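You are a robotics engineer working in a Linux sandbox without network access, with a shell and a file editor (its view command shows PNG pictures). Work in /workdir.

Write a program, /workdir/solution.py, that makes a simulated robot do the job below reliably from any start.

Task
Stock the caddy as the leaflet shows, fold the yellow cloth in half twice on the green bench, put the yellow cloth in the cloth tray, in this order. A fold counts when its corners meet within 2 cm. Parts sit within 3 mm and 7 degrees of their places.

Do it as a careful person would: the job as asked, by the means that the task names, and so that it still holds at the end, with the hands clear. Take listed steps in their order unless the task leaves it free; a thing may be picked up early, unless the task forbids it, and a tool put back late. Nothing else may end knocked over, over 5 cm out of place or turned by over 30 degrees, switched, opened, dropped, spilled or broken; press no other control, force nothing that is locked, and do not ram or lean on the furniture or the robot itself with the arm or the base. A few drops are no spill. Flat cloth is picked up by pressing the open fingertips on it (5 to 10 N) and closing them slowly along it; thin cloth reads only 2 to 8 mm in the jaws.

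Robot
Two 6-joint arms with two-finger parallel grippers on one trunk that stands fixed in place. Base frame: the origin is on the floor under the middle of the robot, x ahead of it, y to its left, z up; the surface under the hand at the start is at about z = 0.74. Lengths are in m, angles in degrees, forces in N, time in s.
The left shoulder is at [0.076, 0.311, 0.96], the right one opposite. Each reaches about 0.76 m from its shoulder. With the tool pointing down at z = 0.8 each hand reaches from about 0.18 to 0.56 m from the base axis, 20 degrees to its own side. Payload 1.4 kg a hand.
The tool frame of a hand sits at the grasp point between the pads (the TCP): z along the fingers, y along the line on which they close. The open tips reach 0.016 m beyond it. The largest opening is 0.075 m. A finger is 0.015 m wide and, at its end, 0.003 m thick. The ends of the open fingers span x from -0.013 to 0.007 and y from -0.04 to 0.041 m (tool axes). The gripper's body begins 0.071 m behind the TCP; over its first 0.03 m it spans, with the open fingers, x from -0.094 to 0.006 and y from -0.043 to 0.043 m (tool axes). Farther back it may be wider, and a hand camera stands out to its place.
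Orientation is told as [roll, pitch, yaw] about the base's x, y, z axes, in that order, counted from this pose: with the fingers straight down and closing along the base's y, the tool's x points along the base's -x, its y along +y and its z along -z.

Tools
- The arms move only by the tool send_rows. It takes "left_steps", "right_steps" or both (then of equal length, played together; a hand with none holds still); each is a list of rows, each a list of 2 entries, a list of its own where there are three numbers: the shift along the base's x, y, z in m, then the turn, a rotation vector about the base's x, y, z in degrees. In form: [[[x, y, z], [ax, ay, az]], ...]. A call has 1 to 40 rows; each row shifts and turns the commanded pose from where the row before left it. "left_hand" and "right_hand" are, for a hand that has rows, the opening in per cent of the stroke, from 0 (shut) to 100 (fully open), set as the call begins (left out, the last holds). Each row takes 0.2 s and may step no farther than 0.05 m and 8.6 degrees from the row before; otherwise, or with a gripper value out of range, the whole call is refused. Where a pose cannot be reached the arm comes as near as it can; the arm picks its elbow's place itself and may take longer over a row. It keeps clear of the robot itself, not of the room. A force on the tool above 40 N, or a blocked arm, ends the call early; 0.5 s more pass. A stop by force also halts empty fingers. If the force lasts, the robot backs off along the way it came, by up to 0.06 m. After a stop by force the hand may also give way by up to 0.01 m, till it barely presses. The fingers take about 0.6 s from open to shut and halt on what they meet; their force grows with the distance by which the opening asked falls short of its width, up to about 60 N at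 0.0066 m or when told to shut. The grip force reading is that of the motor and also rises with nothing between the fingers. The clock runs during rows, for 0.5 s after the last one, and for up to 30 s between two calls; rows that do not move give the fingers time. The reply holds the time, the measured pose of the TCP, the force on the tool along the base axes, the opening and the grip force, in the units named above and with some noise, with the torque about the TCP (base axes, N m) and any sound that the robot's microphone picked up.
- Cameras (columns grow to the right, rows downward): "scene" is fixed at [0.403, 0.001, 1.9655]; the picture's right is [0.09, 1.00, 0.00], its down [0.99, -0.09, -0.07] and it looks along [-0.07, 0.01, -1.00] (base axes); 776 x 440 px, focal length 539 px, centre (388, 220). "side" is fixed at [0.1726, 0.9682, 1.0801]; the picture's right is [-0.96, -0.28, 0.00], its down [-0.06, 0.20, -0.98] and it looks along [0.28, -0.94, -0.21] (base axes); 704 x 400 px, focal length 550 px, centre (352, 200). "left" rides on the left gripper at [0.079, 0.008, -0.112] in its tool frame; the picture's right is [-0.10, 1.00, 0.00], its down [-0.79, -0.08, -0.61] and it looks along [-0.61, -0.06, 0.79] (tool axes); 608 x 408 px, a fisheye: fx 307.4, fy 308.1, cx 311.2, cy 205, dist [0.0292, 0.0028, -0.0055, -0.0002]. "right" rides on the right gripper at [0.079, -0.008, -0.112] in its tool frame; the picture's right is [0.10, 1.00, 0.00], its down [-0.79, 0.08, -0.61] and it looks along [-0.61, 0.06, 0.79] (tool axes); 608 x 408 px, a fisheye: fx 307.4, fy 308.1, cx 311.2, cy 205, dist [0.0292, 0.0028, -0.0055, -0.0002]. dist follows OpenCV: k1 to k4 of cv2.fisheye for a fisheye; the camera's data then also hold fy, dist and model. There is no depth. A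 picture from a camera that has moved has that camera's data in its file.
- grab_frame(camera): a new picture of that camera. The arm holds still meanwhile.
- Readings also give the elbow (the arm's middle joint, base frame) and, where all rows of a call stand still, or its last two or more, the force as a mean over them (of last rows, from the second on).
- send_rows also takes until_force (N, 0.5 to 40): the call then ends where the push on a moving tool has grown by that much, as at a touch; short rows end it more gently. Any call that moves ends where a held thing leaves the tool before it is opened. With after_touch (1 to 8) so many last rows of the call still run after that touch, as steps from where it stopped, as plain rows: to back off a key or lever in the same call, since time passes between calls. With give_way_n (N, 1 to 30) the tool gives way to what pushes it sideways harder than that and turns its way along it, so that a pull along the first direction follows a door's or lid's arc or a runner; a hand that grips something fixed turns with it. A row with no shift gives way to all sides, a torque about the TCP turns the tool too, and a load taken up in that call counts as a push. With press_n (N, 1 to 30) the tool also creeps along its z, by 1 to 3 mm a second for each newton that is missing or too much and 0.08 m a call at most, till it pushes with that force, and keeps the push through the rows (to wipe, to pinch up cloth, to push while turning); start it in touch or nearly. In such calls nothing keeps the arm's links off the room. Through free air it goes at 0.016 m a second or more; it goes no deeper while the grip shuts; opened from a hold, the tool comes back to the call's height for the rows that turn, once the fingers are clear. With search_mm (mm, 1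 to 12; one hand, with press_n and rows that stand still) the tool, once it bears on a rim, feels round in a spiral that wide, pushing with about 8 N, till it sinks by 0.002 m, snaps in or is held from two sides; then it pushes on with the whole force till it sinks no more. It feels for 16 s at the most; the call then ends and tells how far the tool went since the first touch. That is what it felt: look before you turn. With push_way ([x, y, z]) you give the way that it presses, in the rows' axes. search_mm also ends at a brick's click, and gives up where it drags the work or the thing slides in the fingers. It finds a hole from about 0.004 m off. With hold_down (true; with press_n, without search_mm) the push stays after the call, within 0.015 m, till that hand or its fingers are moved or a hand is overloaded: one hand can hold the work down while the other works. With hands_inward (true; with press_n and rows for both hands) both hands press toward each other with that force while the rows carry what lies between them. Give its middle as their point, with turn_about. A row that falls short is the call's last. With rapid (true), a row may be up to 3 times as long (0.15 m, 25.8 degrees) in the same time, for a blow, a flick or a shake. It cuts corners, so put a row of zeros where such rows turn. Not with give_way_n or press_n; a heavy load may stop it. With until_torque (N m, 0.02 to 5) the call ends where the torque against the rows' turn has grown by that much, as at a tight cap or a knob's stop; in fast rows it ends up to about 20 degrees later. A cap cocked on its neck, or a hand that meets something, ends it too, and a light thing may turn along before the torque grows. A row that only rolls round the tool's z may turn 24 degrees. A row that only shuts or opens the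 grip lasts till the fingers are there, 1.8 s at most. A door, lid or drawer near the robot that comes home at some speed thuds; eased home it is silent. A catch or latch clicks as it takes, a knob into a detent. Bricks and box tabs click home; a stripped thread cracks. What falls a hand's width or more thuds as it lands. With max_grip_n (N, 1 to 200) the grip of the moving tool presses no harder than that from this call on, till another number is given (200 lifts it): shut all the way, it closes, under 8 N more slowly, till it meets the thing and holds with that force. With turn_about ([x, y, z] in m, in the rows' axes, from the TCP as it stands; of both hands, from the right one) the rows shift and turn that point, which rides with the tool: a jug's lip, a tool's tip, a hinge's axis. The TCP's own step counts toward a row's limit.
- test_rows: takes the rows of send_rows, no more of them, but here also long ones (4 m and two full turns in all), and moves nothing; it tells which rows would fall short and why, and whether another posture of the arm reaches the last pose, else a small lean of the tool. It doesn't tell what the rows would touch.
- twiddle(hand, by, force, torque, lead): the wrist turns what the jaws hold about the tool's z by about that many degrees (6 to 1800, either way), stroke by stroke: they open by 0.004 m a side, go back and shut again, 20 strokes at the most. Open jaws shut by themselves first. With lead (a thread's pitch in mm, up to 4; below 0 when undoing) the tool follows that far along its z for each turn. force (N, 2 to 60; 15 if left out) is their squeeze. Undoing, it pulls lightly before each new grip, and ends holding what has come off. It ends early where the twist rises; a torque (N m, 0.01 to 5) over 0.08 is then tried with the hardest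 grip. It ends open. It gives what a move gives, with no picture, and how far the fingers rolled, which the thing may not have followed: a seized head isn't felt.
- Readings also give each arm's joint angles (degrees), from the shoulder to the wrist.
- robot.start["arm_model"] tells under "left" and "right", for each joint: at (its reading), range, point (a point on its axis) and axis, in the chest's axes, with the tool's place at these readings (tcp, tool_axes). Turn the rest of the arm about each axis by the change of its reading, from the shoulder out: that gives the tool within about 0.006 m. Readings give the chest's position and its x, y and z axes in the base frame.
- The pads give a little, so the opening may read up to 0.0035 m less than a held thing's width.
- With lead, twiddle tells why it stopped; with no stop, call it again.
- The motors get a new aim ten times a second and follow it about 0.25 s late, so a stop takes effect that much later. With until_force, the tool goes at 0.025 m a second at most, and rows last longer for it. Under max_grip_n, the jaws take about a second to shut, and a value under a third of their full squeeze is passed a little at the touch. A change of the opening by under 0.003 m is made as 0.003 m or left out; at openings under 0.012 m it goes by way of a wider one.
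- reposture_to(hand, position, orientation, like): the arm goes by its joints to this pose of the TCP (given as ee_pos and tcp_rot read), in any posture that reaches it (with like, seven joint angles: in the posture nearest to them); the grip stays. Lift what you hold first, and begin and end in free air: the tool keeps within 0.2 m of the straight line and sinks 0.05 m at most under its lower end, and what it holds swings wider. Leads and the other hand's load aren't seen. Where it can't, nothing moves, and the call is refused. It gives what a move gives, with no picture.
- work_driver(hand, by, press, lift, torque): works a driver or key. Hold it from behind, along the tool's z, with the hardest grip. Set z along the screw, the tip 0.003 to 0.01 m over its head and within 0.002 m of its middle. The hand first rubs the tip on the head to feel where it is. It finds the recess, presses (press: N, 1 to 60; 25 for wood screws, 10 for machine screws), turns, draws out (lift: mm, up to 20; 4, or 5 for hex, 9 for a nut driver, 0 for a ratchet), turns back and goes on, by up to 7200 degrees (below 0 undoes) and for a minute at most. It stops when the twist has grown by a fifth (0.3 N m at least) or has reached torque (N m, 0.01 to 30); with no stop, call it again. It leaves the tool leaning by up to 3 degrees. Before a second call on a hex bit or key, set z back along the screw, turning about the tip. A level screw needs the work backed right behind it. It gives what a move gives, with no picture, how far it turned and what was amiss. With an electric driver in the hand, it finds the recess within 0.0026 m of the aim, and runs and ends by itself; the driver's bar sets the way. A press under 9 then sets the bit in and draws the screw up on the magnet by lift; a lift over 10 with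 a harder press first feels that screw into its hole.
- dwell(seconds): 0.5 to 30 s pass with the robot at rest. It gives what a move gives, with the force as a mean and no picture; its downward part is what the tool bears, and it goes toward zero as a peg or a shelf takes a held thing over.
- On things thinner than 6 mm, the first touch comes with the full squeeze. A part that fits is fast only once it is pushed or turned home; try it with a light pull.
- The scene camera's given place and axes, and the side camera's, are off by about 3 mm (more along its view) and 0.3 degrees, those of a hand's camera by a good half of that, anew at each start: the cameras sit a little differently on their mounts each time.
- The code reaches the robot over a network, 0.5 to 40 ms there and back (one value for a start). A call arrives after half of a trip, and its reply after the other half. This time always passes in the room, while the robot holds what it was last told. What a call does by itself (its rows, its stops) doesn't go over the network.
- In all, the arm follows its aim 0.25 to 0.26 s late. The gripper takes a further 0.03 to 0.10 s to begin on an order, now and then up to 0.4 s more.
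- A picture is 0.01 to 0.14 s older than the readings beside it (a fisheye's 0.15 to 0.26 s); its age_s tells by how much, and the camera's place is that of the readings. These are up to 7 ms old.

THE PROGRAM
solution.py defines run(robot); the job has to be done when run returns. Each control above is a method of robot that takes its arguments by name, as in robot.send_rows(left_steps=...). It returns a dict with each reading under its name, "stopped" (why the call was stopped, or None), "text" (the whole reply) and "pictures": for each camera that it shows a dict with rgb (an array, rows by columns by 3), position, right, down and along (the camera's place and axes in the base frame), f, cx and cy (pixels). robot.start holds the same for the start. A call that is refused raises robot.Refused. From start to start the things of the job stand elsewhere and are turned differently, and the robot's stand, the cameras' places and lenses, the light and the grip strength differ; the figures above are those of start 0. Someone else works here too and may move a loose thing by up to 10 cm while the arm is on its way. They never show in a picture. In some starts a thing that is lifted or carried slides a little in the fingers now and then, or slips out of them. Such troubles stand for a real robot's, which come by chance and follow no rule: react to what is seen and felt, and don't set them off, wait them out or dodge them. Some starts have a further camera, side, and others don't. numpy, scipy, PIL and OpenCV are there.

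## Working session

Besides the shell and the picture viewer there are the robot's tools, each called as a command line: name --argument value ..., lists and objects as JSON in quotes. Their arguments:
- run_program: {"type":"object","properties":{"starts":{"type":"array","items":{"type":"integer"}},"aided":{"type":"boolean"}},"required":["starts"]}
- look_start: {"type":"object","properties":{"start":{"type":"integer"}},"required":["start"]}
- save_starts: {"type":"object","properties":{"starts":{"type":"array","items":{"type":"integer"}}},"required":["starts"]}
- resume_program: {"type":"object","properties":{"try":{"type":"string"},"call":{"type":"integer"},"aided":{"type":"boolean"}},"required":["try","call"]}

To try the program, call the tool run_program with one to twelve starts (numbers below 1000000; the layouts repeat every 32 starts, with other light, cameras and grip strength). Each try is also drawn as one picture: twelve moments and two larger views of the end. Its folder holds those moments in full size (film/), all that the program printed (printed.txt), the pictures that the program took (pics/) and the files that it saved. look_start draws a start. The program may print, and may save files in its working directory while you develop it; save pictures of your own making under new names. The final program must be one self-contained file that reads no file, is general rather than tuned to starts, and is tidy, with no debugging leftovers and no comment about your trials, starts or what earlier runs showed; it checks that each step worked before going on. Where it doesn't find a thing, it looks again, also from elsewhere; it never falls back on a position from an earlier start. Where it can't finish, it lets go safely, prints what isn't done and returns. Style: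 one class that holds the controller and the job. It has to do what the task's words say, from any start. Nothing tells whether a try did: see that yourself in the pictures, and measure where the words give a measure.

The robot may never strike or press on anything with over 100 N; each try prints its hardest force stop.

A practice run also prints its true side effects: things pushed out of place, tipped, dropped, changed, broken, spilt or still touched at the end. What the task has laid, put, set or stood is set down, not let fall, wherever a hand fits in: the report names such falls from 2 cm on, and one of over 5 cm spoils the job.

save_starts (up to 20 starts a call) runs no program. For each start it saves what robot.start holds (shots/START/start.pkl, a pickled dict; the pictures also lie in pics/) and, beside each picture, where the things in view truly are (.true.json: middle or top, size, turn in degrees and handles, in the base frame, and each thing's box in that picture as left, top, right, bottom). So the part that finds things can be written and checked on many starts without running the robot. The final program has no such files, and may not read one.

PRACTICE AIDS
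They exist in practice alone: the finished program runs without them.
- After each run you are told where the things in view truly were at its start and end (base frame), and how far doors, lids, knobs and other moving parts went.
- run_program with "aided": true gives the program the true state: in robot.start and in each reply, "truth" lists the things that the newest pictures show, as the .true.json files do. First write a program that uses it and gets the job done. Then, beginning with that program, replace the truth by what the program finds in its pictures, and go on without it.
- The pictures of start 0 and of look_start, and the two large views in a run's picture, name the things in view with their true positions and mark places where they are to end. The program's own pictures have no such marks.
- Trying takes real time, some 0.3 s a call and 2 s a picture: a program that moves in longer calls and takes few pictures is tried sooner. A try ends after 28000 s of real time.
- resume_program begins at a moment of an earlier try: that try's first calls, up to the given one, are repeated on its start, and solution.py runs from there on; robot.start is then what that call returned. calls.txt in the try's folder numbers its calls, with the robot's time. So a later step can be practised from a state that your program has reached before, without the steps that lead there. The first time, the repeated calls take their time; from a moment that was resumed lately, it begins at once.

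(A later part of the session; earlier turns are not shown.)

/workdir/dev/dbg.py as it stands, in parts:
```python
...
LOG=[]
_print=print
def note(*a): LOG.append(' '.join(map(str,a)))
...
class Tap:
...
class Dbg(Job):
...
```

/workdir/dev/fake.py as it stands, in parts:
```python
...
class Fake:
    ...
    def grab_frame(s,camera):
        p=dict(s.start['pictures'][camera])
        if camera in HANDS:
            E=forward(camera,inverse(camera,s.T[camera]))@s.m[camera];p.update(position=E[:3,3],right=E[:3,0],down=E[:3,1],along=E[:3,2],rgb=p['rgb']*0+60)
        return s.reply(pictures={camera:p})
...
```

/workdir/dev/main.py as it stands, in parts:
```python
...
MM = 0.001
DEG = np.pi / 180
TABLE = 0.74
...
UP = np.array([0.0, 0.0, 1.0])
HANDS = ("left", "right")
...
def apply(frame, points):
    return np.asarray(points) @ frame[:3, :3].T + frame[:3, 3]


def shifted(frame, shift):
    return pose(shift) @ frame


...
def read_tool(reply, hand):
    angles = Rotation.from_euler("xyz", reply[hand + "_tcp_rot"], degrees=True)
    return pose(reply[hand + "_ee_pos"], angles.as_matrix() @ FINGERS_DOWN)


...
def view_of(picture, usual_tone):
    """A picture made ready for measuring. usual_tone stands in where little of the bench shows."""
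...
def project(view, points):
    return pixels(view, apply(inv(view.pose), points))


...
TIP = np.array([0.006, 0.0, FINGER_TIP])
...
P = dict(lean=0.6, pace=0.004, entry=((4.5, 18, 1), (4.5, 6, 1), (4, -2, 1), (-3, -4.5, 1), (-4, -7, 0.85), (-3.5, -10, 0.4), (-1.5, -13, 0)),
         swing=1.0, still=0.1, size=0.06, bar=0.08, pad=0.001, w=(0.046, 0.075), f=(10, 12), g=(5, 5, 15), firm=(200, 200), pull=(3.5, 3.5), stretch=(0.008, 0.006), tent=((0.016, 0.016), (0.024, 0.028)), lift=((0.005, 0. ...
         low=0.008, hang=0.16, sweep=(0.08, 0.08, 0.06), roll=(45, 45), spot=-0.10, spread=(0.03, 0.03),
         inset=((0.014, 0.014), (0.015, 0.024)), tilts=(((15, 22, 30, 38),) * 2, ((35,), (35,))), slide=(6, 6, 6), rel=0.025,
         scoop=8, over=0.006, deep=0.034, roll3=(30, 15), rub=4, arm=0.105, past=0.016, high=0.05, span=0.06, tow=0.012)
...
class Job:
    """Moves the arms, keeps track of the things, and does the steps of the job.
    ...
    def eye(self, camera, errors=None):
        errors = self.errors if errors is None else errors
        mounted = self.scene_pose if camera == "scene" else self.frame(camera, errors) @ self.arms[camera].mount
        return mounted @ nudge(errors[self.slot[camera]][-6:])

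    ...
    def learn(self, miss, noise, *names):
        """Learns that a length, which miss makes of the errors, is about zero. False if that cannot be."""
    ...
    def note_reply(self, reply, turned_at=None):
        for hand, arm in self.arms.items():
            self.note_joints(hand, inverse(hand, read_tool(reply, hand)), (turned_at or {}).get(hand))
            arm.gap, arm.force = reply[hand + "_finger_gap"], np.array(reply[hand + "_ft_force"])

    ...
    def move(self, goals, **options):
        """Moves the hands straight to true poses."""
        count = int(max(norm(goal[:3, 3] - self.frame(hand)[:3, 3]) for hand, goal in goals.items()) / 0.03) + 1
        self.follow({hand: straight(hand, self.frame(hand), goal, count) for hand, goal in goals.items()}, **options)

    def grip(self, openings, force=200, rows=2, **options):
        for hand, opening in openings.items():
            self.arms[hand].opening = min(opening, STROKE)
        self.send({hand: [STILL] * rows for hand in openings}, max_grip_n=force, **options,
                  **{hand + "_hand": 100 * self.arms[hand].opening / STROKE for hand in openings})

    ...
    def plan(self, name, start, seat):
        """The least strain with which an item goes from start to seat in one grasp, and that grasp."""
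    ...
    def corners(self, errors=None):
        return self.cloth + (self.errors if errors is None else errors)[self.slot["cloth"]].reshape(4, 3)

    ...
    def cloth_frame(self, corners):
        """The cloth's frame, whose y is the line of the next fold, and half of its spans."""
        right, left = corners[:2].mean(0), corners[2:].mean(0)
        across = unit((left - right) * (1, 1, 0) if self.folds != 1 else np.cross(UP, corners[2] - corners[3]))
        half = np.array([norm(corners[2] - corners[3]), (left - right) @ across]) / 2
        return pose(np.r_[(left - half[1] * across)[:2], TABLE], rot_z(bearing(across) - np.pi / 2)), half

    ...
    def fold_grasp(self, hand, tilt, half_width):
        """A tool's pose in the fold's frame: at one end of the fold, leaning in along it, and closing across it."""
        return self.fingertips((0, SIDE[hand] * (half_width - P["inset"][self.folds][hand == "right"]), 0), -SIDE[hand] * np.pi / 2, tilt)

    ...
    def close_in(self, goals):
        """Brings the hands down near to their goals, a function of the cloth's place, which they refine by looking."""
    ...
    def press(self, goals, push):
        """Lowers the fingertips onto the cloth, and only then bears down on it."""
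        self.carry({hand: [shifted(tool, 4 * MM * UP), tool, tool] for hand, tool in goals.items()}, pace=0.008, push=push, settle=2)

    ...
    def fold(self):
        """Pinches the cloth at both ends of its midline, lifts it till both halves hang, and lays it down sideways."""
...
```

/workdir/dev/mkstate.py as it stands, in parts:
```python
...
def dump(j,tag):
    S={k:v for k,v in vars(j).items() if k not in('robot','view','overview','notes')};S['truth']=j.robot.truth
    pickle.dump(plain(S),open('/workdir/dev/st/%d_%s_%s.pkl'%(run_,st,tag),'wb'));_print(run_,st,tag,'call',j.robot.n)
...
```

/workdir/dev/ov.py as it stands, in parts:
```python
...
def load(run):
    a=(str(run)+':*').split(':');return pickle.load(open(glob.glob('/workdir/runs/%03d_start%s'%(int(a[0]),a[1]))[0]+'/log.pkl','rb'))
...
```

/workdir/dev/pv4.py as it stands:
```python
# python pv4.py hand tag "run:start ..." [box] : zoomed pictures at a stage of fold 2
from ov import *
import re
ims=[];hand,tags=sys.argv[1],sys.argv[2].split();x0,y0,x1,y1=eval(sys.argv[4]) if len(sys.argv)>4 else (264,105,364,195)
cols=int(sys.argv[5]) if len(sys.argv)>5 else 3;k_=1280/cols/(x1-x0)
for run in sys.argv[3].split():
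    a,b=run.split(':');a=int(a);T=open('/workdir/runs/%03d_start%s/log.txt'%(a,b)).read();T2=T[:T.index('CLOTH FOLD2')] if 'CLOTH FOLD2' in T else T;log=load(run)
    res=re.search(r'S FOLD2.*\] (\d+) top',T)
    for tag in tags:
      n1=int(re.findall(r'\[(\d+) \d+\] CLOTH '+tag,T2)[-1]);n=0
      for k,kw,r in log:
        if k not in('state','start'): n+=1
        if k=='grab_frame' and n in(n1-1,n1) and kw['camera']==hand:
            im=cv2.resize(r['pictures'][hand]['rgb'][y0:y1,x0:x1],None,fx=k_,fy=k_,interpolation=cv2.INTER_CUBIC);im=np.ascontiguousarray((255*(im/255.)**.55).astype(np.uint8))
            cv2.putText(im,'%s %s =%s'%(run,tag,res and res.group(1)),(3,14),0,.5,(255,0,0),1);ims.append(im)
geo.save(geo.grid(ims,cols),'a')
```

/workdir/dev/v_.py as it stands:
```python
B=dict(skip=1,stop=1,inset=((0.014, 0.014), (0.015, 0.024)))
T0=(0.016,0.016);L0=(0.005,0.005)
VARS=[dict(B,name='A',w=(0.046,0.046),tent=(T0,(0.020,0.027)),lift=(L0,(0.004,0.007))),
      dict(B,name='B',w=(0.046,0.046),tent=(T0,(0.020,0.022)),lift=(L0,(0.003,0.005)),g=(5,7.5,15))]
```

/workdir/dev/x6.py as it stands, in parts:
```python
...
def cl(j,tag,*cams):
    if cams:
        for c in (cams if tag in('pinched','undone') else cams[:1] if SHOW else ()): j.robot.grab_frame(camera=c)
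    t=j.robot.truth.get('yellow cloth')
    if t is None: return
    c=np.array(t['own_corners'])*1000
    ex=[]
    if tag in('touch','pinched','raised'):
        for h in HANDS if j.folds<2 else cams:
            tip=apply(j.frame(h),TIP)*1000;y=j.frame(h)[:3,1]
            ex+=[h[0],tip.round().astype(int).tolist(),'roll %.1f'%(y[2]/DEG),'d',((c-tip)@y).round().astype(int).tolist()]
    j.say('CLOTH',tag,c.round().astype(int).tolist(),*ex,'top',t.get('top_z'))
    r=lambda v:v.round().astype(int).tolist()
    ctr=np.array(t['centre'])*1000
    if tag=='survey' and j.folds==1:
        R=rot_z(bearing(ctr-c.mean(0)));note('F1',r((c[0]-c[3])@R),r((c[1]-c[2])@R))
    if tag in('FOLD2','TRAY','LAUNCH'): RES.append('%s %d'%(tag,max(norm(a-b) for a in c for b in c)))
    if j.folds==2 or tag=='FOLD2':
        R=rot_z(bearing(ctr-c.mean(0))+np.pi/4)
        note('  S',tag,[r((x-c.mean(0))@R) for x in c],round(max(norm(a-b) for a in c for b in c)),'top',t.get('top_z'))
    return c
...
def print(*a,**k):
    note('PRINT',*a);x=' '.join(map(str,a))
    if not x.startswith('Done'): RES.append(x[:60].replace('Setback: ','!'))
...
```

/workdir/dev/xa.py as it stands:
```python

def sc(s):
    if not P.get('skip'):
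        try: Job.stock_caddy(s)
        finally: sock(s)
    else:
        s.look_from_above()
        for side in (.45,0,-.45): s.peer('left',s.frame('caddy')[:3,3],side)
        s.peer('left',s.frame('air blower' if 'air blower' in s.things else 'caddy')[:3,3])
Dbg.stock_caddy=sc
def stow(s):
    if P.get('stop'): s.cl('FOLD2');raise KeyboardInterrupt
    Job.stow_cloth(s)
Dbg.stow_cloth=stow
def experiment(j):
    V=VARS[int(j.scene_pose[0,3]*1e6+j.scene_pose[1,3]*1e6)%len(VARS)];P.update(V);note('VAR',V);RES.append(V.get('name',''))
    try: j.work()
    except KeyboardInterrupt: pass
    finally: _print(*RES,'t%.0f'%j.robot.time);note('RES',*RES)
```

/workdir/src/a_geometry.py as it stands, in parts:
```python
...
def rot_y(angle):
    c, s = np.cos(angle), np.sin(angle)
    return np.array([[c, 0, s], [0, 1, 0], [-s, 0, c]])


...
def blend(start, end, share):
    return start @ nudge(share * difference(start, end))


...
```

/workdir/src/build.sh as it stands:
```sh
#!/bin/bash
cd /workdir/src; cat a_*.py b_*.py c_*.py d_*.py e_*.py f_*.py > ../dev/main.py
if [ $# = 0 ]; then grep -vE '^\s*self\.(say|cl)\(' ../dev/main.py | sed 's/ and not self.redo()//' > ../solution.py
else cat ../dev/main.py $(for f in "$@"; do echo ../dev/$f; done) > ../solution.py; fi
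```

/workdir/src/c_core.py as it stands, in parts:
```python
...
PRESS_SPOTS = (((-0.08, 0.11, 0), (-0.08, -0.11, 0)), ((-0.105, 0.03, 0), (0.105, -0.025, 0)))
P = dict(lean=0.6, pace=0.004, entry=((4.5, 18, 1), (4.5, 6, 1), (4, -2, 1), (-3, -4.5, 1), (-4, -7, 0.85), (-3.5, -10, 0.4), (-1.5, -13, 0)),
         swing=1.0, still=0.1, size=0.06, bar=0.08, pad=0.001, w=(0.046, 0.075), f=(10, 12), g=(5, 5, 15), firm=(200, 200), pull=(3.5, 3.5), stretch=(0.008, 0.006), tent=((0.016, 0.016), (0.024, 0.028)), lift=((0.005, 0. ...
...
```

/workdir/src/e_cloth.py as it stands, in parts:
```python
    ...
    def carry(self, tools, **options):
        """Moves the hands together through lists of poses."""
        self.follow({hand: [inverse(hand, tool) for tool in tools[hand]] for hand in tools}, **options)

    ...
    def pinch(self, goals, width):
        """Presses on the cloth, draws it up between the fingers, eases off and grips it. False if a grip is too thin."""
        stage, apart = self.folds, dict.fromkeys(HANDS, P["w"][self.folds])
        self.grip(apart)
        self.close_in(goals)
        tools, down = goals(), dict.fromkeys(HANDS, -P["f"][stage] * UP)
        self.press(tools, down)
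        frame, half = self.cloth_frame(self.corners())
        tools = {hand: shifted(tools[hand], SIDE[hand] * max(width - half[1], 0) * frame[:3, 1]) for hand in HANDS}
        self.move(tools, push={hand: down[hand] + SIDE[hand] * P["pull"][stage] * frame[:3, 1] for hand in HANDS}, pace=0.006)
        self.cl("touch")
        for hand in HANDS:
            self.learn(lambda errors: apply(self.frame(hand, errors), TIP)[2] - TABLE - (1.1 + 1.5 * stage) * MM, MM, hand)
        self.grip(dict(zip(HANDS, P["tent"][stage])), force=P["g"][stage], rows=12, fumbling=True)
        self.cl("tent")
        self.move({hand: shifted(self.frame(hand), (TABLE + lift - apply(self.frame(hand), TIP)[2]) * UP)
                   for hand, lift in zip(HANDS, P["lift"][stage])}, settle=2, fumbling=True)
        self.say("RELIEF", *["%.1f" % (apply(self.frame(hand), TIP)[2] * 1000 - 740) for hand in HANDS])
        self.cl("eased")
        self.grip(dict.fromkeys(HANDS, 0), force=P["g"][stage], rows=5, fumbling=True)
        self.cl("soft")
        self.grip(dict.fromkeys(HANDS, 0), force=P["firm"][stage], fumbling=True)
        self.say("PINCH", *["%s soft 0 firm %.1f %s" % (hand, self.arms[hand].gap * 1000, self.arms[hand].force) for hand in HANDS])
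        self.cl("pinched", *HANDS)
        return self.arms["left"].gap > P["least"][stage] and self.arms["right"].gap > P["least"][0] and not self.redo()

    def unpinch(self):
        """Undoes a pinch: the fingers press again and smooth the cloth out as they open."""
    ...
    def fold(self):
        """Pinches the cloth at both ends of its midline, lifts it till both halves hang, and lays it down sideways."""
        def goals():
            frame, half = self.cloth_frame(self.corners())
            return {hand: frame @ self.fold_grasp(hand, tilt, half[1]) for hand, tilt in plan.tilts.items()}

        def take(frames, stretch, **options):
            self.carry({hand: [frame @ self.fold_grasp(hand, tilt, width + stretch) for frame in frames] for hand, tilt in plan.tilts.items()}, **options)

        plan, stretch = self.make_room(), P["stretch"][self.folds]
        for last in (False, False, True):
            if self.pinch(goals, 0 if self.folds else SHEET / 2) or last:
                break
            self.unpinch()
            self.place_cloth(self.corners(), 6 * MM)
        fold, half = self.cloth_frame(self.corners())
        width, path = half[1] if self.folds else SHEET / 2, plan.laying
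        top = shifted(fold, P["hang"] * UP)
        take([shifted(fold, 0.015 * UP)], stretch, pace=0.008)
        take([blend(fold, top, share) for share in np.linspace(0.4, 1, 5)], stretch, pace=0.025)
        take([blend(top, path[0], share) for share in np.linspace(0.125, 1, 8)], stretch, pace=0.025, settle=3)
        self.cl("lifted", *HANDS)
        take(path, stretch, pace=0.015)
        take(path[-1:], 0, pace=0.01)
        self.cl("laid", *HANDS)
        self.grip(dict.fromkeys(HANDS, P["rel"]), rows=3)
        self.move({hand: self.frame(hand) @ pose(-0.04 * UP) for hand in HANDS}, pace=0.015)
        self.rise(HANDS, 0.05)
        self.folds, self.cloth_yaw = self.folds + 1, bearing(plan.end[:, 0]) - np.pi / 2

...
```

```bash
cd /workdir/dev; cat > xr.py <<'E'

import glob,os
def unplain(x):
    if isinstance(x,tuple) and len(x)==2 and isinstance(x[0],str) and x[0]=='BAG': return Bag(**unplain(x[1]))
    if isinstance(x,dict): return {k:unplain(v) for k,v in x.items()}
    return x
_cl=cl
def cl2(j,tag,*c):
    if P.get('show') and tag in('touch','tent','eased','soft'): j.robot.grab_frame(camera='left')
    r=_cl(j,tag,*c)
    if tag==P.get('until'): raise KeyboardInterrupt
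    return r
Dbg.cl=cl2
def run(robot):
    tap=Tap(robot);j=Dbg.__new__(Dbg);T={h:read_tool(robot.start,h) for h in HANDS} if 'left_ee_pos' in robot.start else None
    Q=open('/workdir/dev/queue.txt').read().strip().split('\n');open('/workdir/dev/queue.txt','w').write('\n'.join(Q[1:]))
    name,V=Q[0].split(' ',1);V=eval(V);S=unplain(pickle.load(open('/workdir/dev/st/%s.pkl'%name,'rb')))
    tap.truth=S.pop('truth');vars(j).update(S);j.robot=tap;P.update(VARS[0]);P.update(V);note('VAR',V);note('PLAN ');RES.append(V.get('name',''))
    try:
        if name.endswith('pinch'):
            first=[1]
            def ci(s,g):
                if not(first and first.pop()): Job.close_in(s,g)
            Dbg.close_in=ci;Dbg.make_room=lambda s:s.plan
            if 'off' in V: j.cloth=j.cloth+V['off']*MM*j.cloth_frame(j.corners())[0][:3,0]
            j.fold();j.grip({'left':.03});j.cl('FOLD2')
        else: P['go'](j)
    except KeyboardInterrupt: pass
    except Exception as e: note(traceback.format_exc());_print('EXC',repr(e)[:200])
    finally: _print(*RES);pickle.dump(tap.log,open('log.pkl','wb'));open('log.txt','w').write('\n'.join(LOG)+'\n')
E
cat > queue.txt <<'E'
46_554_pinch dict(name='A',show=1)
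46_554_pinch dict(name='w40',show=1,w=(.046,.040),tent=(T0,(.014,.021)),lift=(L0,(.003,.005)))
E
cd ../src; ./build.sh dbg.py x6.py xa.py v_.py xr.py
```

```text
(no output)
```

resume_program --try "runs/046_start554" --call 80 --aided true

```text
start 554: the program ran to its end; ended at 201 s after 22 calls; force stops 0; side effects: none; picture: runs/047_start554/film.png
truly, at the start (base frame, m): caddy middle [0.67, 0.238, 0.757], turned 75.0 degrees; blue tissue pack middle [0.498, 0.405, 0.775], turned -140.0 degrees; red air blower middle [0.507, 0.227, 0.797], turned 137.0 degrees; dropper bottle middle [0.409, 0.38, 0.787], turned 135.0 degrees; purple inspection torch middle [0.526, 0.155, 0.775], turned -29.0 degrees; swab tube middle [0.462, 0.164, 0.779], turned -123.0 degrees; finger cot jar middle [0.405, 0.234, 0.77], turned 8.0 degrees; yellow cloth middle [0.601, -0.083, 0.742], its own corners [[0.459, 0.07, 0.741], [0.449, -0.226, 0.741], [0.744, -0.221, 0.741], [0.754, 0.046, 0.741]], 94% lying open; green bench top [0.73, -0.05, 0.74], turned 90.0 degrees; cloth tray top [0.573, -0.418, 0.744], turned 97.0 degrees
truly, at the end (base frame, m): caddy middle [0.67, 0.238, 0.757], turned 75.0 degrees; blue tissue pack middle [0.498, 0.405, 0.775], turned -140.0 degrees; red air blower middle [0.507, 0.227, 0.797], turned 137.0 degrees; dropper bottle middle [0.409, 0.38, 0.787], turned 135.0 degrees; purple inspection torch middle [0.526, 0.155, 0.775], turned -29.0 degrees; swab tube middle [0.462, 0.164, 0.779], turned -123.0 degrees; finger cot jar middle [0.405, 0.234, 0.77], turned 8.0 degrees; yellow cloth middle [0.453, -0.042, 0.744], its own corners [[0.526, 0.027, 0.743], [0.53, 0.021, 0.745], [0.527, 0.024, 0.746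], [0.522, 0.026, 0.741]], 27% lying open; green bench top [0.73, -0.05, 0.74], turned 90.0 degrees; cloth tray top [0.573, -0.418, 0.744], turned 97.0 degrees; cloth tray middle [0.573, -0.418, 0.751], turned -83.0 degrees
A FOLD2 10
```

```bash
cat /workdir/dev/queue.txt; ls /workdir/runs | tail -3
```

```text
46_554_pinch dict(name='w40',show=1,w=(.046,.040),tent=(T0,(.014,.021)),lift=(L0,(.003,.005)))046_start551
046_start554
047_start554
```

```bash
cd /workdir/dev; python tab6.py 47; grep -h "RELIEF\|PINCH" ../runs/047_start554/log.txt; OMP_NUM_THREADS=1 timeout 200 python pv4.py left "touch tent eased soft" "47:554" "(224,85,404,205)" 2
```

```text
047:554 A    t 14 15 ( 1  1) e 13 15 ( 1  0) s 16 15 ( 1  1) p 16 15 ( 0  1) z [18 22 19 31] g 3.2 3.1 F   4,  1   8, -5   5, -2 =10
[7 178] RELIEF 8.3 4.5
[11 182] PINCH left soft 0 firm 3.2 [-0.7  0.8 -0.9] right soft 0 firm 3.1 [0.9 0.2 0.2]
```

View /workdir/v/a.png

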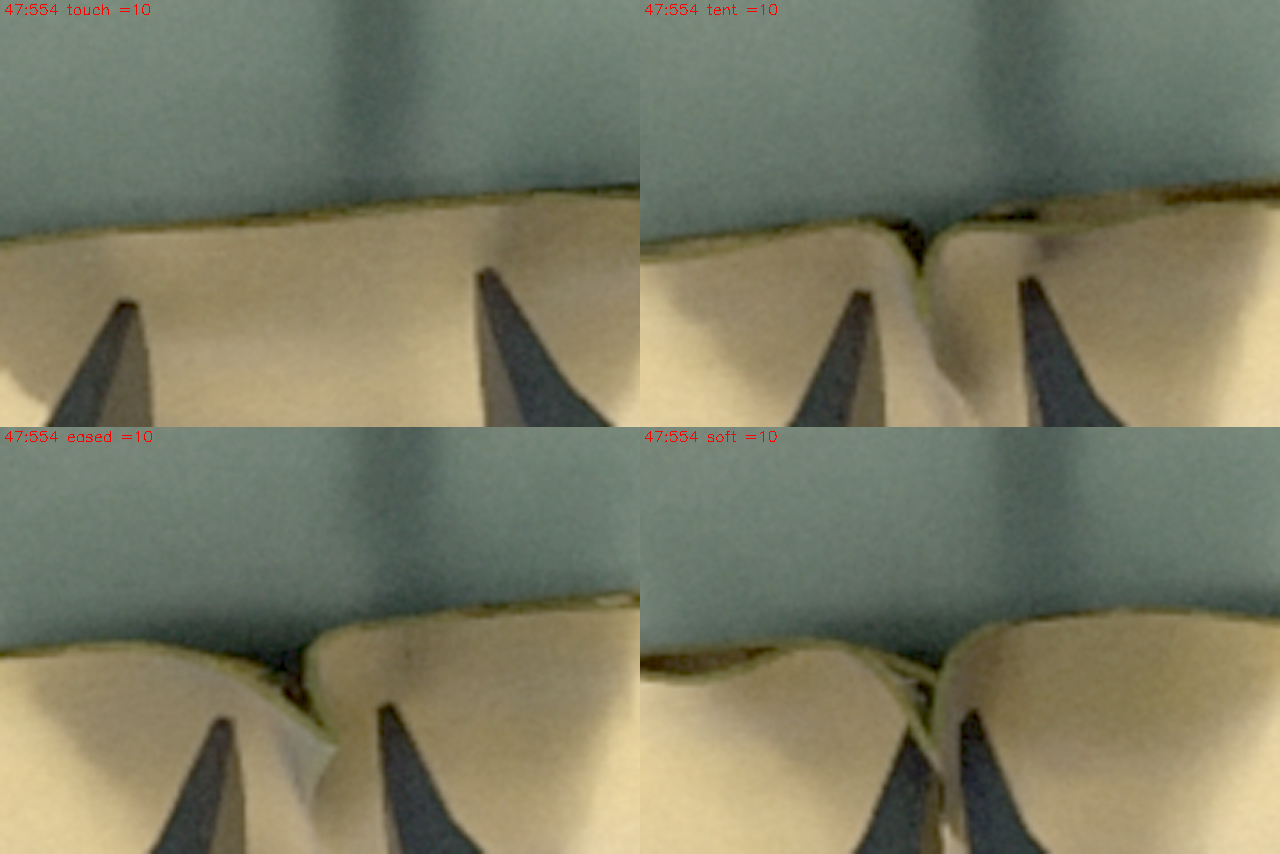

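```bash
cd /workdir/runs; for d in 032_* 035_* 037_* 038_* 042_*; do echo "$d $(grep -h '^VAR' $d/log.txt | cut -c5-110) F1 $(grep -h '^F1' $d/log.txt | tail -1 | cut -c4-) $(grep -h 'PINCH left' $d/log.txt | tail -1 | grep -o 'firm [0-9.]*' | cut -c6- | tr '\n' ' ') $(grep -h -o 'FOLD2 [0-9]*\|LAUNCH [0-9]*\|TRAY [0-9]*' $d/log.txt | grep '[0-9]$' | tr '\n' ' ')"; done | cut -c1-230; grep -n "JOINT_LAG\|JOINT_STIFF\|FINGER_TIP =" ../src/a_geometry.py
```

```text
032_start10 {'steps': ((0.036, 0.026, 0.017, 0.01), (0.034, 0.022, 0.012), ()), 'show': True, 'deep': 0.025} F1   
032_start106 {'pull': (6, 6), 'f': (12, 12, 10), 'deep': 0.025} F1  2.3 2.3  
032_start131 {'pull': (6, 6), 'f': (12, 12, 10), 'w': (0.046, 0.046, 0.034), 'deep': 0.01} F1  2.3 1.8  
032_start138 {'steps': ((0.014,), (0.017,), ()), 'relief': (0.25, 0.25, None), 'shut': (0.001, 0.0015, 0), 'w': (0.046, F1  3.4 3.0  
032_start163 {'steps': ((0.014,), (0.017,), ()), 'relief': (0.25, 0.25, None), 'shut': (0.001, 0.0015, 0)} F1  2.9 3.2  
032_start170 {'steps': ((0.014,), (0.017,), ()), 'relief': (0.25, 0.25, None), 'shut': (0.001, 0.0015, 0), 'deep': 0.02 F1  2.1 2.1  
032_start3 {'steps': ((0.036, 0.026, 0.017, 0.01), (0.034, 0.022, 0.012), ()), 'show': True} F1  2.1 2.3  
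032_start35 {'steps': ((0.036, 0.026, 0.017, 0.01), (0.034, 0.022, 0.012), ()), 'show': True, 'w': (0.046, 0.046, 0.03 F1  2.3 8.1  
032_start42 {'g': (5, 5, 25), 'w': (0.046, 0.046, 0.034), 'deep': 0.01} F1  2.9 4.4  
032_start67 {'g': (5, 5, 25)} F1  6.0 5.3  
032_start74 {'g': (5, 5, 25), 'deep': 0.025} F1  6.7 2.2  
032_start99 {'pull': (6, 6), 'f': (12, 12, 10)} F1  3.9 1.8  
035_start10 {} F1 [-2, 1, -2] [-4, 1, -2] 3.5 2.8  FOLD2 9 TRAY 43 
035_start19 {'tent': (0, 0), 'vee': 0.018, 'deep': 0.032} F1 [-4, 4, -1] [-4, 4, -2] 2.9 2.4  FOLD2 64 TRAY 159 
035_start29 {'tent': (0, 0), 'vee': 0.018, 'deep': 0.032} F1 [-1, 1, -2] [-4, 0, -2] 3.6 4.8  FOLD2 17 TRAY 62 
035_start3 {} F1 [-3, 0, -1] [-1, 0, -2] 3.4 2.7  FOLD2 12 TRAY 34 
035_start35 {'lift': (0.008, 0.01), 'even': 0.024, 'deep': 0.02} F1 [-3, 2, -1] [0, 2, -2] 3.2 2.3  
035_start39 {} F1 [0, -1, -2] [-3, -1, -2] 3.1 3.4  
035_start42 {'lift': (0.008, 0.01), 'even': 0.024, 'deep': 0.02} F1 [1, 0, -2] [-3, 1, -2] 2.9 3.8  FOLD2 13 TRAY 56 
035_start51 {'w': (0.04, 0.04), 'tent': (0.012, 0.016), 'lift': (0.004, 0.006), 'even': 0.02} F1 [-2, 3, -1] [-2, 4, -2] 2.5 2.5  FOLD2 28 TRAY 20 
035_start61 {'w': (0.04, 0.04), 'tent': (0.012, 0.016), 'lift': (0.004, 0.006), 'even': 0.02} F1 [-2, 3, -1] [-4, 2, -2] 2.5 1.8  
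035_start67 {'tent': (0, 0), 'vee': 0.018, 'deep': 0.032} F1 [0, 1, -2] [0, 0, -2] 2.4 1.9  
035_start7 {'lift': (0.008, 0.01), 'even': 0.024, 'deep': 0.02} F1 [0, 1, -1] [-2, 0, -2] 2.1 2.5  
035_start99 {'w': (0.04, 0.04), 'tent': (0.012, 0.016), 'lift': (0.004, 0.006), 'even': 0.02} F1 [3, -2, -1] [0, 1, -2] 2.7 4.8  
037_start10 {'tent': (0.016, 0.027), 'inset': ((0.014, 0.014), (0.018, 0.024))} F1 [0, 0, -2] [-3, 0, -2] 2.8 5.9  FOLD2 8 LAUNCH 8 TRAY 11 
037_start131 {'tent': (0.016, 0.027), 'inset': ((0.014, 0.014), (0.018, 0.008))} F1 [-3, 3, -1] [1, 1, -2] 2.1 3.5  FOLD2 116 LAUNCH 116 TRAY 114 
037_start163 {'tent': (0.016, 0.027), 'inset': ((0.014, 0.014), (0.018, 0.024))} F1 [-2, 0, -1] [1, 0, -2] 3.2 2.9  FOLD2 7 LAUNCH 7 TRAY 18 
037_start19 {'tent': (0.016, 0.027), 'inset': ((0.014, 0.014), (0.018, 0.008))} F1 [-3, 0, -1] [-4, 1, -2] 3.2 3.6  FOLD2 9 LAUNCH 9 TRAY 10 
037_start3 {'tent': (0.016, 0.027), 'inset': ((0.014, 0.014), (0.018, 0.008))} F1 [-2, 2, -1] [1, 1, -2] 4.0 2.1  FOLD2 12 LAUNCH 13 TRAY 19 
037_start35 {'tent': (0.016, 0.027), 'inset': ((0.014, 0.014), (0.018, 0.024))} F1 [-3, 4, -1] [2, 2, -2] 2.9 2.6  FOLD2 15 LAUNCH 16 TRAY 19 
037_start39 {'tent': (0.016, 0.027), 'inset': ((0.014, 0.014), (0.018, 0.024))} F1 [-1, 0, -2] [-3, 0, -2] 2.3 2.9  FOLD2 11 LAUNCH 11 TRAY 13 
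037_start42 {'tent': (0.016, 0.027), 'inset': ((0.014, 0.014), (0.018, 0.008))} F1 [-3, 3, -1] [-1, 4, -2] 2.0 2.7  FOLD2 91 LAUNCH 89 TRAY 88 
037_start51 {'tent': (0.016, 0.027), 'inset': ((0.014, 0.014), (0.018, 0.024))} F1 [-1, 2, -1] [-3, 2, -2] 2.3 2.9  FOLD2 21 LAUNCH 23 TRAY 20 
037_start61 {'tent': (0.016, 0.027), 'inset': ((0.014, 0.014), (0.018, 0.008))} F1 [-1, 1, -1] [-4, 2, -2] 2.5 2.2  FOLD2 18 LAUNCH 17 TRAY 20 
037_start67 {'tent': (0.016, 0.027), 'inset': ((0.014, 0.014), (0.018, 0.008))} F1 [-2, 2, -1] [0, 2, -2] 1.9 3.6  FOLD2 112 LAUNCH 113 TRAY 113 
037_start99 {'tent': (0.016, 0.027), 'inset': ((0.014, 0.014), (0.018, 0.024))} F1 [-2, 1, -1] [0, 1, -2] 3.0 2.7  FOLD2 11 LAUNCH 11 TRAY 17 
038_start10 {'name': 'C', 'drop': 'air'} F1 [0, 1, -2] [-2, 1, -2] 3.2 5.3  FOLD2 9 LAUNCH 10 TRAY 11 
038_start13 {'name': 'R', 'redo': 1, 'drop': 'ins'} F1 [2, 0, -2] [-3, 0, -2] 3.7 2.8  FOLD2 27 LAUNCH 27 TRAY 17 
038_start17 {'name': 'E', 'w': (0.046, 0.075), 'tent': ((0.016, 0.016), (0.024, 0.028)), 'lift': ((0.005, 0.005), (0.0 F1 [3, 17, 0] [58, -24, 0] 3.3 3.1  FOLD2 66 LAUNCH 66 TRAY 56 
038_start19 {'name': 'R', 'redo': 1} F1 [-2, 0, -1] [-4, 1, -2] 2.6 2.9  FOLD2 24 LAUNCH 24 TRAY 27 
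038_start2 {'name': 'C', 'off': ('swa', 3, 0)} F1 [-2, 2, -1] [0, 3, -2] 3.3 5.1  FOLD2 10 LAUNCH 10 TRAY 10 
038_start27 {'name': 'C'} F1 [0, -1, -2] [-3, 0, -2] 3.1 2.9  FOLD2 14 LAUNCH 14 TRAY 17 
038_start29 {'name': 'E', 'w': (0.046, 0.075), 'tent': ((0.016, 0.016), (0.024, 0.028)), 'lift': ((0.005, 0.005), (0.0 F1 [-2, 3, -1] [-1, 3, -2] 3.6 4.0  FOLD2 20 LAUNCH 20 TRAY 23 
038_start3 {'name': 'R', 'redo': 1, 'drop': 'tis'} F1 [-1, 2, -1] [1, 3, -2] 2.1 2.7  FOLD2 60 LAUNCH 56 TRAY 58 
038_start31 {'name': 'E', 'w': (0.046, 0.075), 'tent': ((0.016, 0.016), (0.024, 0.028)), 'lift': ((0.005, 0.005), (0.0 F1 [-2, 0, -2] [-3, 0, -2] 4.0 3.6  FOLD2 17 LAUNCH 16 LAUNCH 17 TRAY 19 
038_start5 {'name': 'E', 'w': (0.046, 0.075), 'tent': ((0.016, 0.016), (0.024, 0.028)), 'lift': ((0.005, 0.005), (0.0 F1 [1, 17, 0] [35, 16, 0] 3.0 3.6  FOLD2 38 LAUNCH 38 TRAY 33 
038_start7 {'name': 'C', 'drop': 'fin'} F1 [1, 0, -2] [-2, 1, -2] 2.3 2.8  FOLD2 10 LAUNCH 9 TRAY 13 
038_start8 {'name': 'R', 'redo': 1, 'off': ('fin', 0, 3)} F1 [-2, 0, -1] [-1, 2, -2] 6.3 3.1  FOLD2 14 LAUNCH 14 TRAY 13 
042_start192 {} F1 [-2, 1, -1] [0, 1, -2] 2.3 4.1  FOLD2 38 LAUNCH 41 TRAY 36 
042_start193 {} F1 [-1, 19, 0] [35, 20, 0] 2.9 6.0  FOLD2 30 LAUNCH 31 TRAY 34 
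042_start196 {} F1 [-4, 3, -1] [0, 2, -2] 2.9 2.9  FOLD2 26 LAUNCH 26 TRAY 32 
042_start198 {} F1 [-1, 0, -2] [-3, -1, -2] 2.8 2.8  FOLD2 9 LAUNCH 9 TRAY 9 
042_start201 {} F1 [0, 0, -2] [-3, 0, -2] 2.6 3.0  FOLD2 8 LAUNCH 9 TRAY 9 
042_start203 {} F1 [-1, 1, -1] [-1, 1, -2] 3.1 3.7  FOLD2 13 LAUNCH 13 TRAY 19 
042_start204 {} F1 [-2, 0, -1] [-1, 1, -2] 3.4 3.1  FOLD2 8 LAUNCH 8 TRAY 16 
042_start206 {} F1 [1, -1, -1] [-5, 0, -2] 2.9 2.9  FOLD2 9 LAUNCH 9 TRAY 9 
042_start207 {} F1 [-33, 17, 0] [0, 16, -1] 3.7 2.2  FOLD2 73 LAUNCH 72 LAUNCH 72 TRAY 57 
042_start208 {} F1 [-1, -6, -2] [-10, -6, -2] 2.6 2.2  FOLD2 36 LAUNCH 37 LAUNCH 36 LAUNCH 36 TRAY 43 
042_start210 {} F1 [-4, 3, -1] [-1, 2, -2] 4.0 2.3  FOLD2 26 LAUNCH 26 TRAY 39 
042_start211 {} F1 [2, 0, -1] [-4, 0, -2] 4.0 2.9  FOLD2 33 LAUNCH 33 TRAY 14 
108:JOINT_LAG = np.array([0.25, 0.65, 0.45, 0.45, 0.35, 0.3]) * DEG
109:JOINT_STIFFNESS = np.array([80.0, 80.0, 80.0, 10.0, 10.0, 10.0])
111:FINGER_TIP = 0.016
```

```bash
cd /workdir/dev; cat >> xr.py <<'E'
def shot(j,tag,*cams):
    for c in cams or('left',):
        im=j.robot.grab_frame(camera=c)['pictures'][c]['rgb'];cv2.imwrite('/workdir/v/s_%s_%s.png'%(tag,c),im[...,::-1])
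    _cl(j,tag)
def explore(j):
    frame,half=j.cloth_frame(j.corners());tools={h:frame@j.fold_grasp(h,t,half[1]) for h,t in j.plan.tilts.items()};down=dict.fromkeys(HANDS,-10*UP)
    j.press(tools,down);_cl(j,'touch')
    for hand in HANDS: j.learn(lambda errors: apply(j.frame(hand, errors), TIP)[2] - TABLE - 2.6 * MM, MM, hand)
    j.grip(dict(left=.024,right=.025),force=5,rows=6,fumbling=True)
    j.move({'right':shifted(j.frame('right'),.005*UP)},settle=1,fumbling=True);j.grip({'right':0},force=5,rows=4,fumbling=True);j.grip({'right':0},fumbling=True);shot(j,'a')
    j.move({'left':shifted(tools['left'],.03*UP+.03*frame[:3,1])},fumbling=True);j.grip({'left':.075},fumbling=True);shot(j,'b')
    for k,h in enumerate((.025,.045,.07,.1)):
        j.move({'right':shifted(tools['right'],h*UP)},pace=.015);shot(j,'c%d'%k)
    shot(j,'d','scene','right')
def run(robot):
    tap=Tap(robot);j=Dbg.__new__(Dbg);S=unplain(pickle.load(open('/workdir/dev/st/46_554_pinch.pkl','rb')))
    tap.truth=S.pop('truth');vars(j).update(S);j.robot=tap;P.update(VARS[0])
    try: explore(j)
    except Exception as e: note(traceback.format_exc());_print('EXC',repr(e)[:200])
    finally: pickle.dump(tap.log,open('log.pkl','wb'));open('log.txt','w').write('\n'.join(LOG)+'\n')
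E
cd ../src; ./build.sh dbg.py x6.py xa.py v_.py xr.py
```

```text
(no output)
```

resume_program --try "runs/046_start554" --call 80 --aided true

```text
start 554: the program ran to its end; ended at 184 s after 19 calls; force stops 0; side effects: ck cloth is still touched; picture: runs/048_start554/film.png
truly, at the start (base frame, m): caddy middle [0.67, 0.238, 0.757], turned 75.0 degrees; blue tissue pack middle [0.498, 0.405, 0.775], turned -140.0 degrees; red air blower middle [0.507, 0.227, 0.797], turned 137.0 degrees; dropper bottle middle [0.409, 0.38, 0.787], turned 135.0 degrees; purple inspection torch middle [0.526, 0.155, 0.775], turned -29.0 degrees; swab tube middle [0.462, 0.164, 0.779], turned -123.0 degrees; finger cot jar middle [0.405, 0.234, 0.77], turned 8.0 degrees; yellow cloth middle [0.601, -0.083, 0.742], its own corners [[0.459, 0.07, 0.741], [0.449, -0.226, 0.741], [0.744, -0.221, 0.741], [0.754, 0.046, 0.741]], 94% lying open; green bench top [0.73, -0.05, 0.74], turned 90.0 degrees; cloth tray top [0.573, -0.418, 0.744], turned 97.0 degrees
truly, at the end (base frame, m): caddy middle [0.67, 0.238, 0.757], turned 75.0 degrees; blue tissue pack middle [0.498, 0.405, 0.775], turned -140.0 degrees; red air blower middle [0.507, 0.227, 0.797], turned 137.0 degrees; dropper bottle middle [0.409, 0.38, 0.787], turned 135.0 degrees; purple inspection torch middle [0.526, 0.155, 0.775], turned -29.0 degrees; swab tube middle [0.462, 0.164, 0.779], turned -123.0 degrees; finger cot jar middle [0.405, 0.234, 0.77], turned 8.0 degrees; yellow cloth middle [0.481, -0.08, 0.775], its own corners [[0.393, -0.013, 0.741], [0.573, -0.021, 0.741], [0.57, -0.023, 0.743], [0.392, -0.015, 0.742]], 29% lying open; green bench top [0.73, -0.05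, 0.74], turned 90.0 degrees; cloth tray top [0.573, -0.418, 0.744], turned 97.0 degrees; cloth tray middle [0.573, -0.418, 0.751], turned -83.0 degrees; caddy leaflet middle [0.927, 0.131, 0.873], turned -107.0 degrees
```

```bash
cd /workdir; cut -c1-150 runs/048_start554/log.txt; cd dev; python -c "
import cv2,numpy as np
ims=[cv2.resize(cv2.imread('/workdir/v/s_%s_left.png'%t)[20:300,100:520],None,fx=1,fy=1) for t in 'a b c0 c1 c2 c3'.split()]
im=np.vstack([np.hstack(ims[:3]),np.hstack(ims[3:])]);cv2.imwrite('/workdir/v/a.png',(255*(im/255.)**.6).astype(np.uint8))"
```

```text
[1 169] CLOTH touch [[341, 16, 741], [638, -4, 741], [635, -6, 743], [339, 14, 742]] l [492, -10, 744] roll 0.0 d [-153, 145, 142, -155] r [483, -114,
[6 177] CLOTH a [[353, 15, 741], [626, -9, 741], [624, -11, 743], [351, 13, 742]] top 0.763
[9 179] CLOTH b [[351, 15, 741], [626, -7, 741], [623, -9, 743], [348, 13, 742]] top 0.763
[11 180] CLOTH c0 [[354, 12, 741], [622, -9, 741], [619, -11, 743], [352, 11, 742]] top 0.775
[13 182] CLOTH c1 [[360, 6, 741], [616, -13, 741], [613, -15, 743], [358, 4, 742]] top 0.794
[15 183] CLOTH c2 [[372, -2, 741], [601, -18, 741], [599, -20, 743], [371, -4, 742]] top 0.819
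[17 184] CLOTH c3 [[393, -13, 741], [573, -21, 741], [570, -23, 743], [392, -15, 742]] top 0.848
[19 184] CLOTH d [[393, -13, 741], [573, -21, 741], [570, -23, 743], [392, -15, 742]] top 0.848
```

View /workdir/v/a.png

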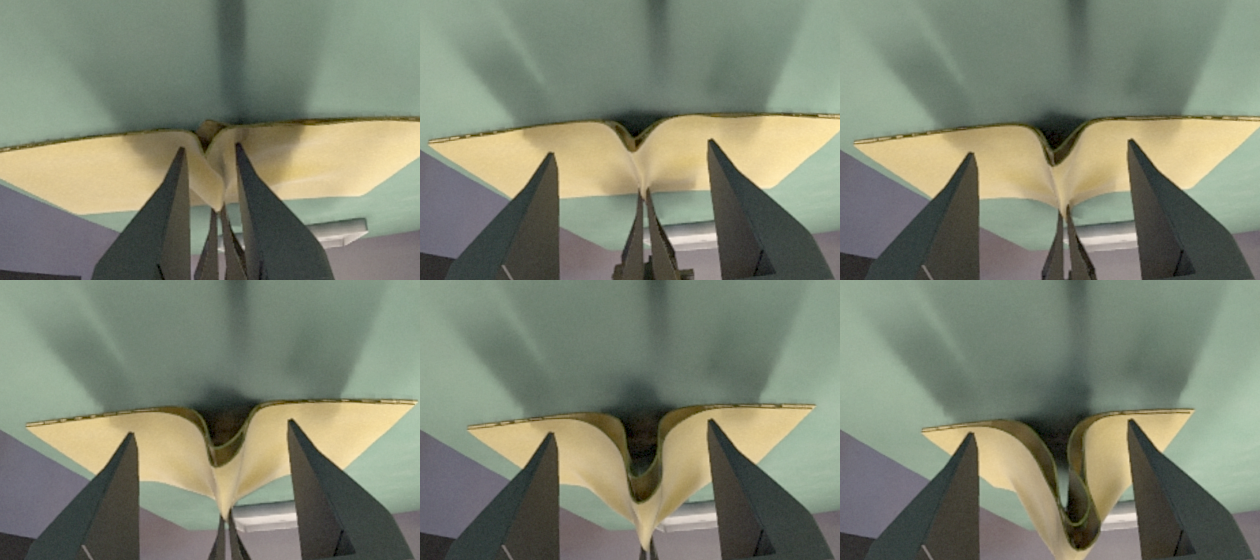

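```bash
cd /workdir/dev; cat > arch.py <<'E'
import pickle,numpy as np
exec(open('main.py').read())
np.set_printoptions(precision=1,suppress=True)
L=pickle.load(open('/workdir/runs/048_start554/log.pkl','rb'))
G=[r for k,kw,r in L if k=='grab_frame' and kw['camera']=='left']
S=open('xr.py').read();exec(S[S.index('def unplain'):S.index('_cl=cl')])
j=Job.__new__(Job);vars(j).update(unplain(pickle.load(open('st/46_554_pinch.pkl','rb'))))
F,half=j.cloth_frame(j.corners());print(half*2000)
px={1:((214,151),(214,146)),2:((216,166),(216,157)),3:((225,187),(228,168)),4:((223,223),(224,197)),5:((238,270),(236,244))}
for i,pp in px.items():
    j.note_reply(G[i]);v=view_of(G[i]['pictures']['left'],j.tone['left']);v.pose=j.eye('left')
    print(i,'R',apply(inv(F),apply(j.frame('right'),TIP))*1000,'L',apply(inv(F),apply(j.frame('left'),TIP))*1000)
    R=apply(inv(F),apply(j.frame('right'),TIP))+.011*UP
    ys,zs=np.meshgrid(np.arange(.03,.1,.0005),np.arange(0,.12,.0005));pts=np.c_[0*ys.ravel(),ys.ravel(),zs.ravel()];pts=pts[abs(norm((pts-R)[:,1:],axis=1)-.124)<.0004];uv=project(v,apply(F,pts))
    for p in pp: k=abs(uv[:,1]-p[1]-20).argmin();print('    ',pts[k]*1000,uv[k],p[0]+100,'slope %.0f'%(np.arcsin((R-pts[k])[2]/.124)/DEG))
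E
OMP_NUM_THREADS=1 python arch.py; grep -n "^def leaning" -A6 ../src/a_geometry.py;  grep -n "^def hands_apart" -A8 ../src/a_geometry.py
```

```text
[305.6 142.4]
158:def leaning(heading, tilt):
159-    """The tool's axes with the fingers leaning from straight down toward a heading."""
160-    return rot_z(heading) @ rot_y(-tilt) @ FINGERS_DOWN
161-
162-
163-def read_tool(reply, hand):
164-    angles = Rotation.from_euler("xyz", reply[hand + "_tcp_rot"], degrees=True)
225:def hands_apart(first, second):
226-    """The gap between two grippers at these poses."""
227-    return min(hand_distance(apply(inv(a) @ b, SHUT_HAND), 0).min() for a, b in ((first, second), (second, first)))
228-
229-
230-def strain_of(hand, tool, opening, obstacles):
231-    """How awkward a pose of a hand is; infinite if it is out of reach or too tight."""
232-    heights = apply(tool, hand_corners(opening))[:, 2] - TABLE
233-    aloof = body_margin(hand, tool)Traceback (most recent call last):
  File "/workdir/dev/arch.py", line 11, in <module>
    j.note_reply(G[i]);v=view_of(G[i]['pictures']['left'],j.tone['left']);v.pose=j.eye('left')
    ~~~~~~~~~~~~^^^^^^
  File "<string>", line 996, in note_reply
  File "<string>", line 164, in read_tool
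KeyError: 'left_tcp_rot'
```

```bash
cd /workdir/dev; sed -i "s/^G=.*/G=[(r,[x for a,b,x in L[:n] if a=='send_rows'][-1]) for n,(k,kw,r) in enumerate(L) if k=='grab_frame' and kw['camera']=='left']/; s/j.note_reply(G\[i\]);v=view_of(G\[i\]\[/j.note_reply(G[i][1]);v=view_of(G[i][0][/" arch.py; OMP_NUM_THREADS=1 python arch.py
```

```text
[305.6 142.4]
1 R [ -0.8 -42.7   8.2] L [-0.3 88.2 26.4]
     [ 0.  81.  27.5] [312.2 170.6] 314 slope -4
     [ 0. 81. 25.] [312. 166.] 314 slope -3
2 R [ -2.5 -47.7  21.3] L [-0.4 88.2 26.5]
     [ 0.  76.5 34. ] [313.4 185.9] 316 slope -1
     [ 0. 76. 29.] [313.1 177.1] 316 slope 2
3 R [ -2.1 -48.3  40.9] L [-1.  88.5 26.4]
     [ 0.  75.5 44.5] [315.7 206.7] 325 slope 3
     [ 0.  74.5 34.5] [314.9 188.4] 328 slope 8
4 R [ -2.1 -48.1  66. ] L [-1.  88.4 26.5]
     [ 0.  75.  62.5] [317.3 242.6] 323 slope 7
     [ 0.  72.5 49. ] [316.3 216.9] 324 slope 13
5 R [ -2.1 -48.   95.1] L [-1.  88.4 26.5]
     [ 0. 74. 85.] [319.4 289.7] 338 slope 10
     [ 0.  71.5 72.5] [318.5 264.1] 336 slope 16
```

```bash
cd /workdir/src; cp e_cloth.py ../dev/e_cloth_46.txt; cp c_core.py ../dev/c_core_46.txt; python - <<'E'
s=open('e_cloth.py').read()
s=s.replace('''        self.cl("eased")
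        self.grip(dict.fromkeys(HANDS, 0), force=P["g"][stage], rows=5, fumbling=True)
''','''        self.cl("eased")
        if stage:
            self.grip({"left": 0.06, "right": 0}, force=P["g"][stage], rows=5, fumbling=True)
            self.grip({"right": 0}, fumbling=True)
            self.move({"left": shifted(tools["left"], P["ridge"][1] * UP - P["inward"] * frame[:3, 1]),
                       "right": shifted(tools["right"], P["ridge"][0] * UP)}, pace=0.012, fumbling=True)
            self.cl("arch", "left")
        self.grip(dict.fromkeys(HANDS[:1] if stage else HANDS, 0), force=P["g"][stage], rows=5, fumbling=True)
''')
s=s.replace('''        def take(frames, stretch, **options):
            self.carry({hand: [frame @ self.fold_grasp(hand, tilt, width + stretch) for frame in frames] for hand, tilt in plan.tilts.items()}, **options)
''','''        def hold(hand, frame, stretch):
            if hand == "right" or not self.folds:
                return frame @ self.fold_grasp(hand, plan.tilts[hand], width + stretch)
            hanging = frame[:3, :3] @ rot_y(-np.arccos(min(frame[2, 2], 1))) @ -UP
            return shifted(frame @ self.fold_grasp(hand, plan.tilts[hand] - P["ridge"][3] * DEG, width + stretch - P["inward"] + P["ridge"][4]), P["ridge"][2] * hanging)

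        def take(frames, stretch, **options):
            self.carry({hand: [hold(hand, frame, stretch) for frame in frames] for hand in HANDS}, **options)
''')
s=s.replace('''        take([shifted(fold, 0.015 * UP)], stretch, pace=0.008)
        take([blend(fold, top, share) for share in np.linspace(0.4, 1, 5)], stretch, pace=0.025)
''','''        first = shifted(fold, (0.015 + self.folds * P["ridge"][0]) * UP)
        take([first], stretch, pace=0.008)
        take([blend(first, top, share) for share in np.linspace(0.25, 1, 4)], stretch, pace=0.025)
''')
open('e_cloth.py','w').write(s)
s=open('c_core.py').read()
s=s.replace("P = dict(lean=0.6,","P = dict(ridge=(0.045, 0.021, 0.014, 5, 0.002), inward=0.005, lean=0.6,")
open('c_core.py','w').write(s)
E
grep -n "^HANDS" a_geometry.py
cd ../dev; sed -i "s/for c in (cams if tag in('pinched','undone')/for c in (cams if tag in('pinched','undone','arch')/" x6.py
sed -i 's/V=VARS\[.*%len(VARS)\];/V=VARS[int(abs(j.scene_pose[:3,3]).sum()*1e7+abs(j.robot.start["left_ee_pos"][0])*1e4+abs(j.robot.start["right_ee_pos"][1])*1e4)%len(VARS)];/' xa.py; grep -n "V=VARS" xa.py | cut -c1-200
python - <<'E'
import pickle,glob
for d in sorted(glob.glob('/workdir/runs/046_*')):
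    s=pickle.load(open(d+'/log.pkl','rb'))[0][2];print(s['pictures']['scene']['position'],s['left_ee_pos'],s['right_ee_pos'])
E
```

```text
24:HANDS = ("left", "right")
16:    V=VARS[int(abs(j.scene_pose[:3,3]).sum()*1e7+abs(j.robot.start["left_ee_pos"][0])*1e4+abs(j.robot.start["right_ee_pos"][1])*1e4)%len(VARS)];P.update(V);note('VAR',V);RES.append(V.get('name','')
[0.7067 0.3369 1.8883] [0.2841, 0.2774, 1.0043] [0.2716, -0.0152, 0.9613]
[0.14   0.3583 1.8783] [0.2265, 0.6056, 0.9609] [0.2717, -0.0054, 0.9611]
[ 0.1569 -0.3404  2.1626] [0.3316, 0.3565, 0.9889] [0.2716, 0.0277, 0.9613]
[0.6122 0.4638 2.2033] [0.3321, 0.3519, 0.9607] [0.2721, 0.0007, 0.9615]
[0.6477 0.1919 1.9445] [0.3009, 0.5485, 0.9623] [0.2664, -0.0644, 0.9605]
[ 0.2495 -0.0572  1.9394] [0.199, 0.5207, 0.9971] [0.2695, -0.0491, 0.9605]
[0.5565 0.0062 1.9642] [0.3247, 0.2279, 0.9605] [0.2597, -0.0863, 0.998]
[0.1462 0.2905 1.9034] [0.1793, 0.5315, 0.9616] [0.2715, 0.0222, 0.961]
[0.1629 0.1821 1.8728] [0.1872, 0.5254, 1.0125] [0.2715, -0.0094, 0.9611]
[0.094  0.4589 2.1849] [0.2883, 0.2721, 1.0226] [0.2721, -0.0216, 0.9616]
[0.8295 0.9722 1.8379] [0.3254, 0.3256, 1.0191] [0.2734, -0.0079, 0.9617]
[ 0.6201 -0.0642  1.9571] [0.2454, 0.484, 1.0181] [0.3172, -0.1003, 0.9611]
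```

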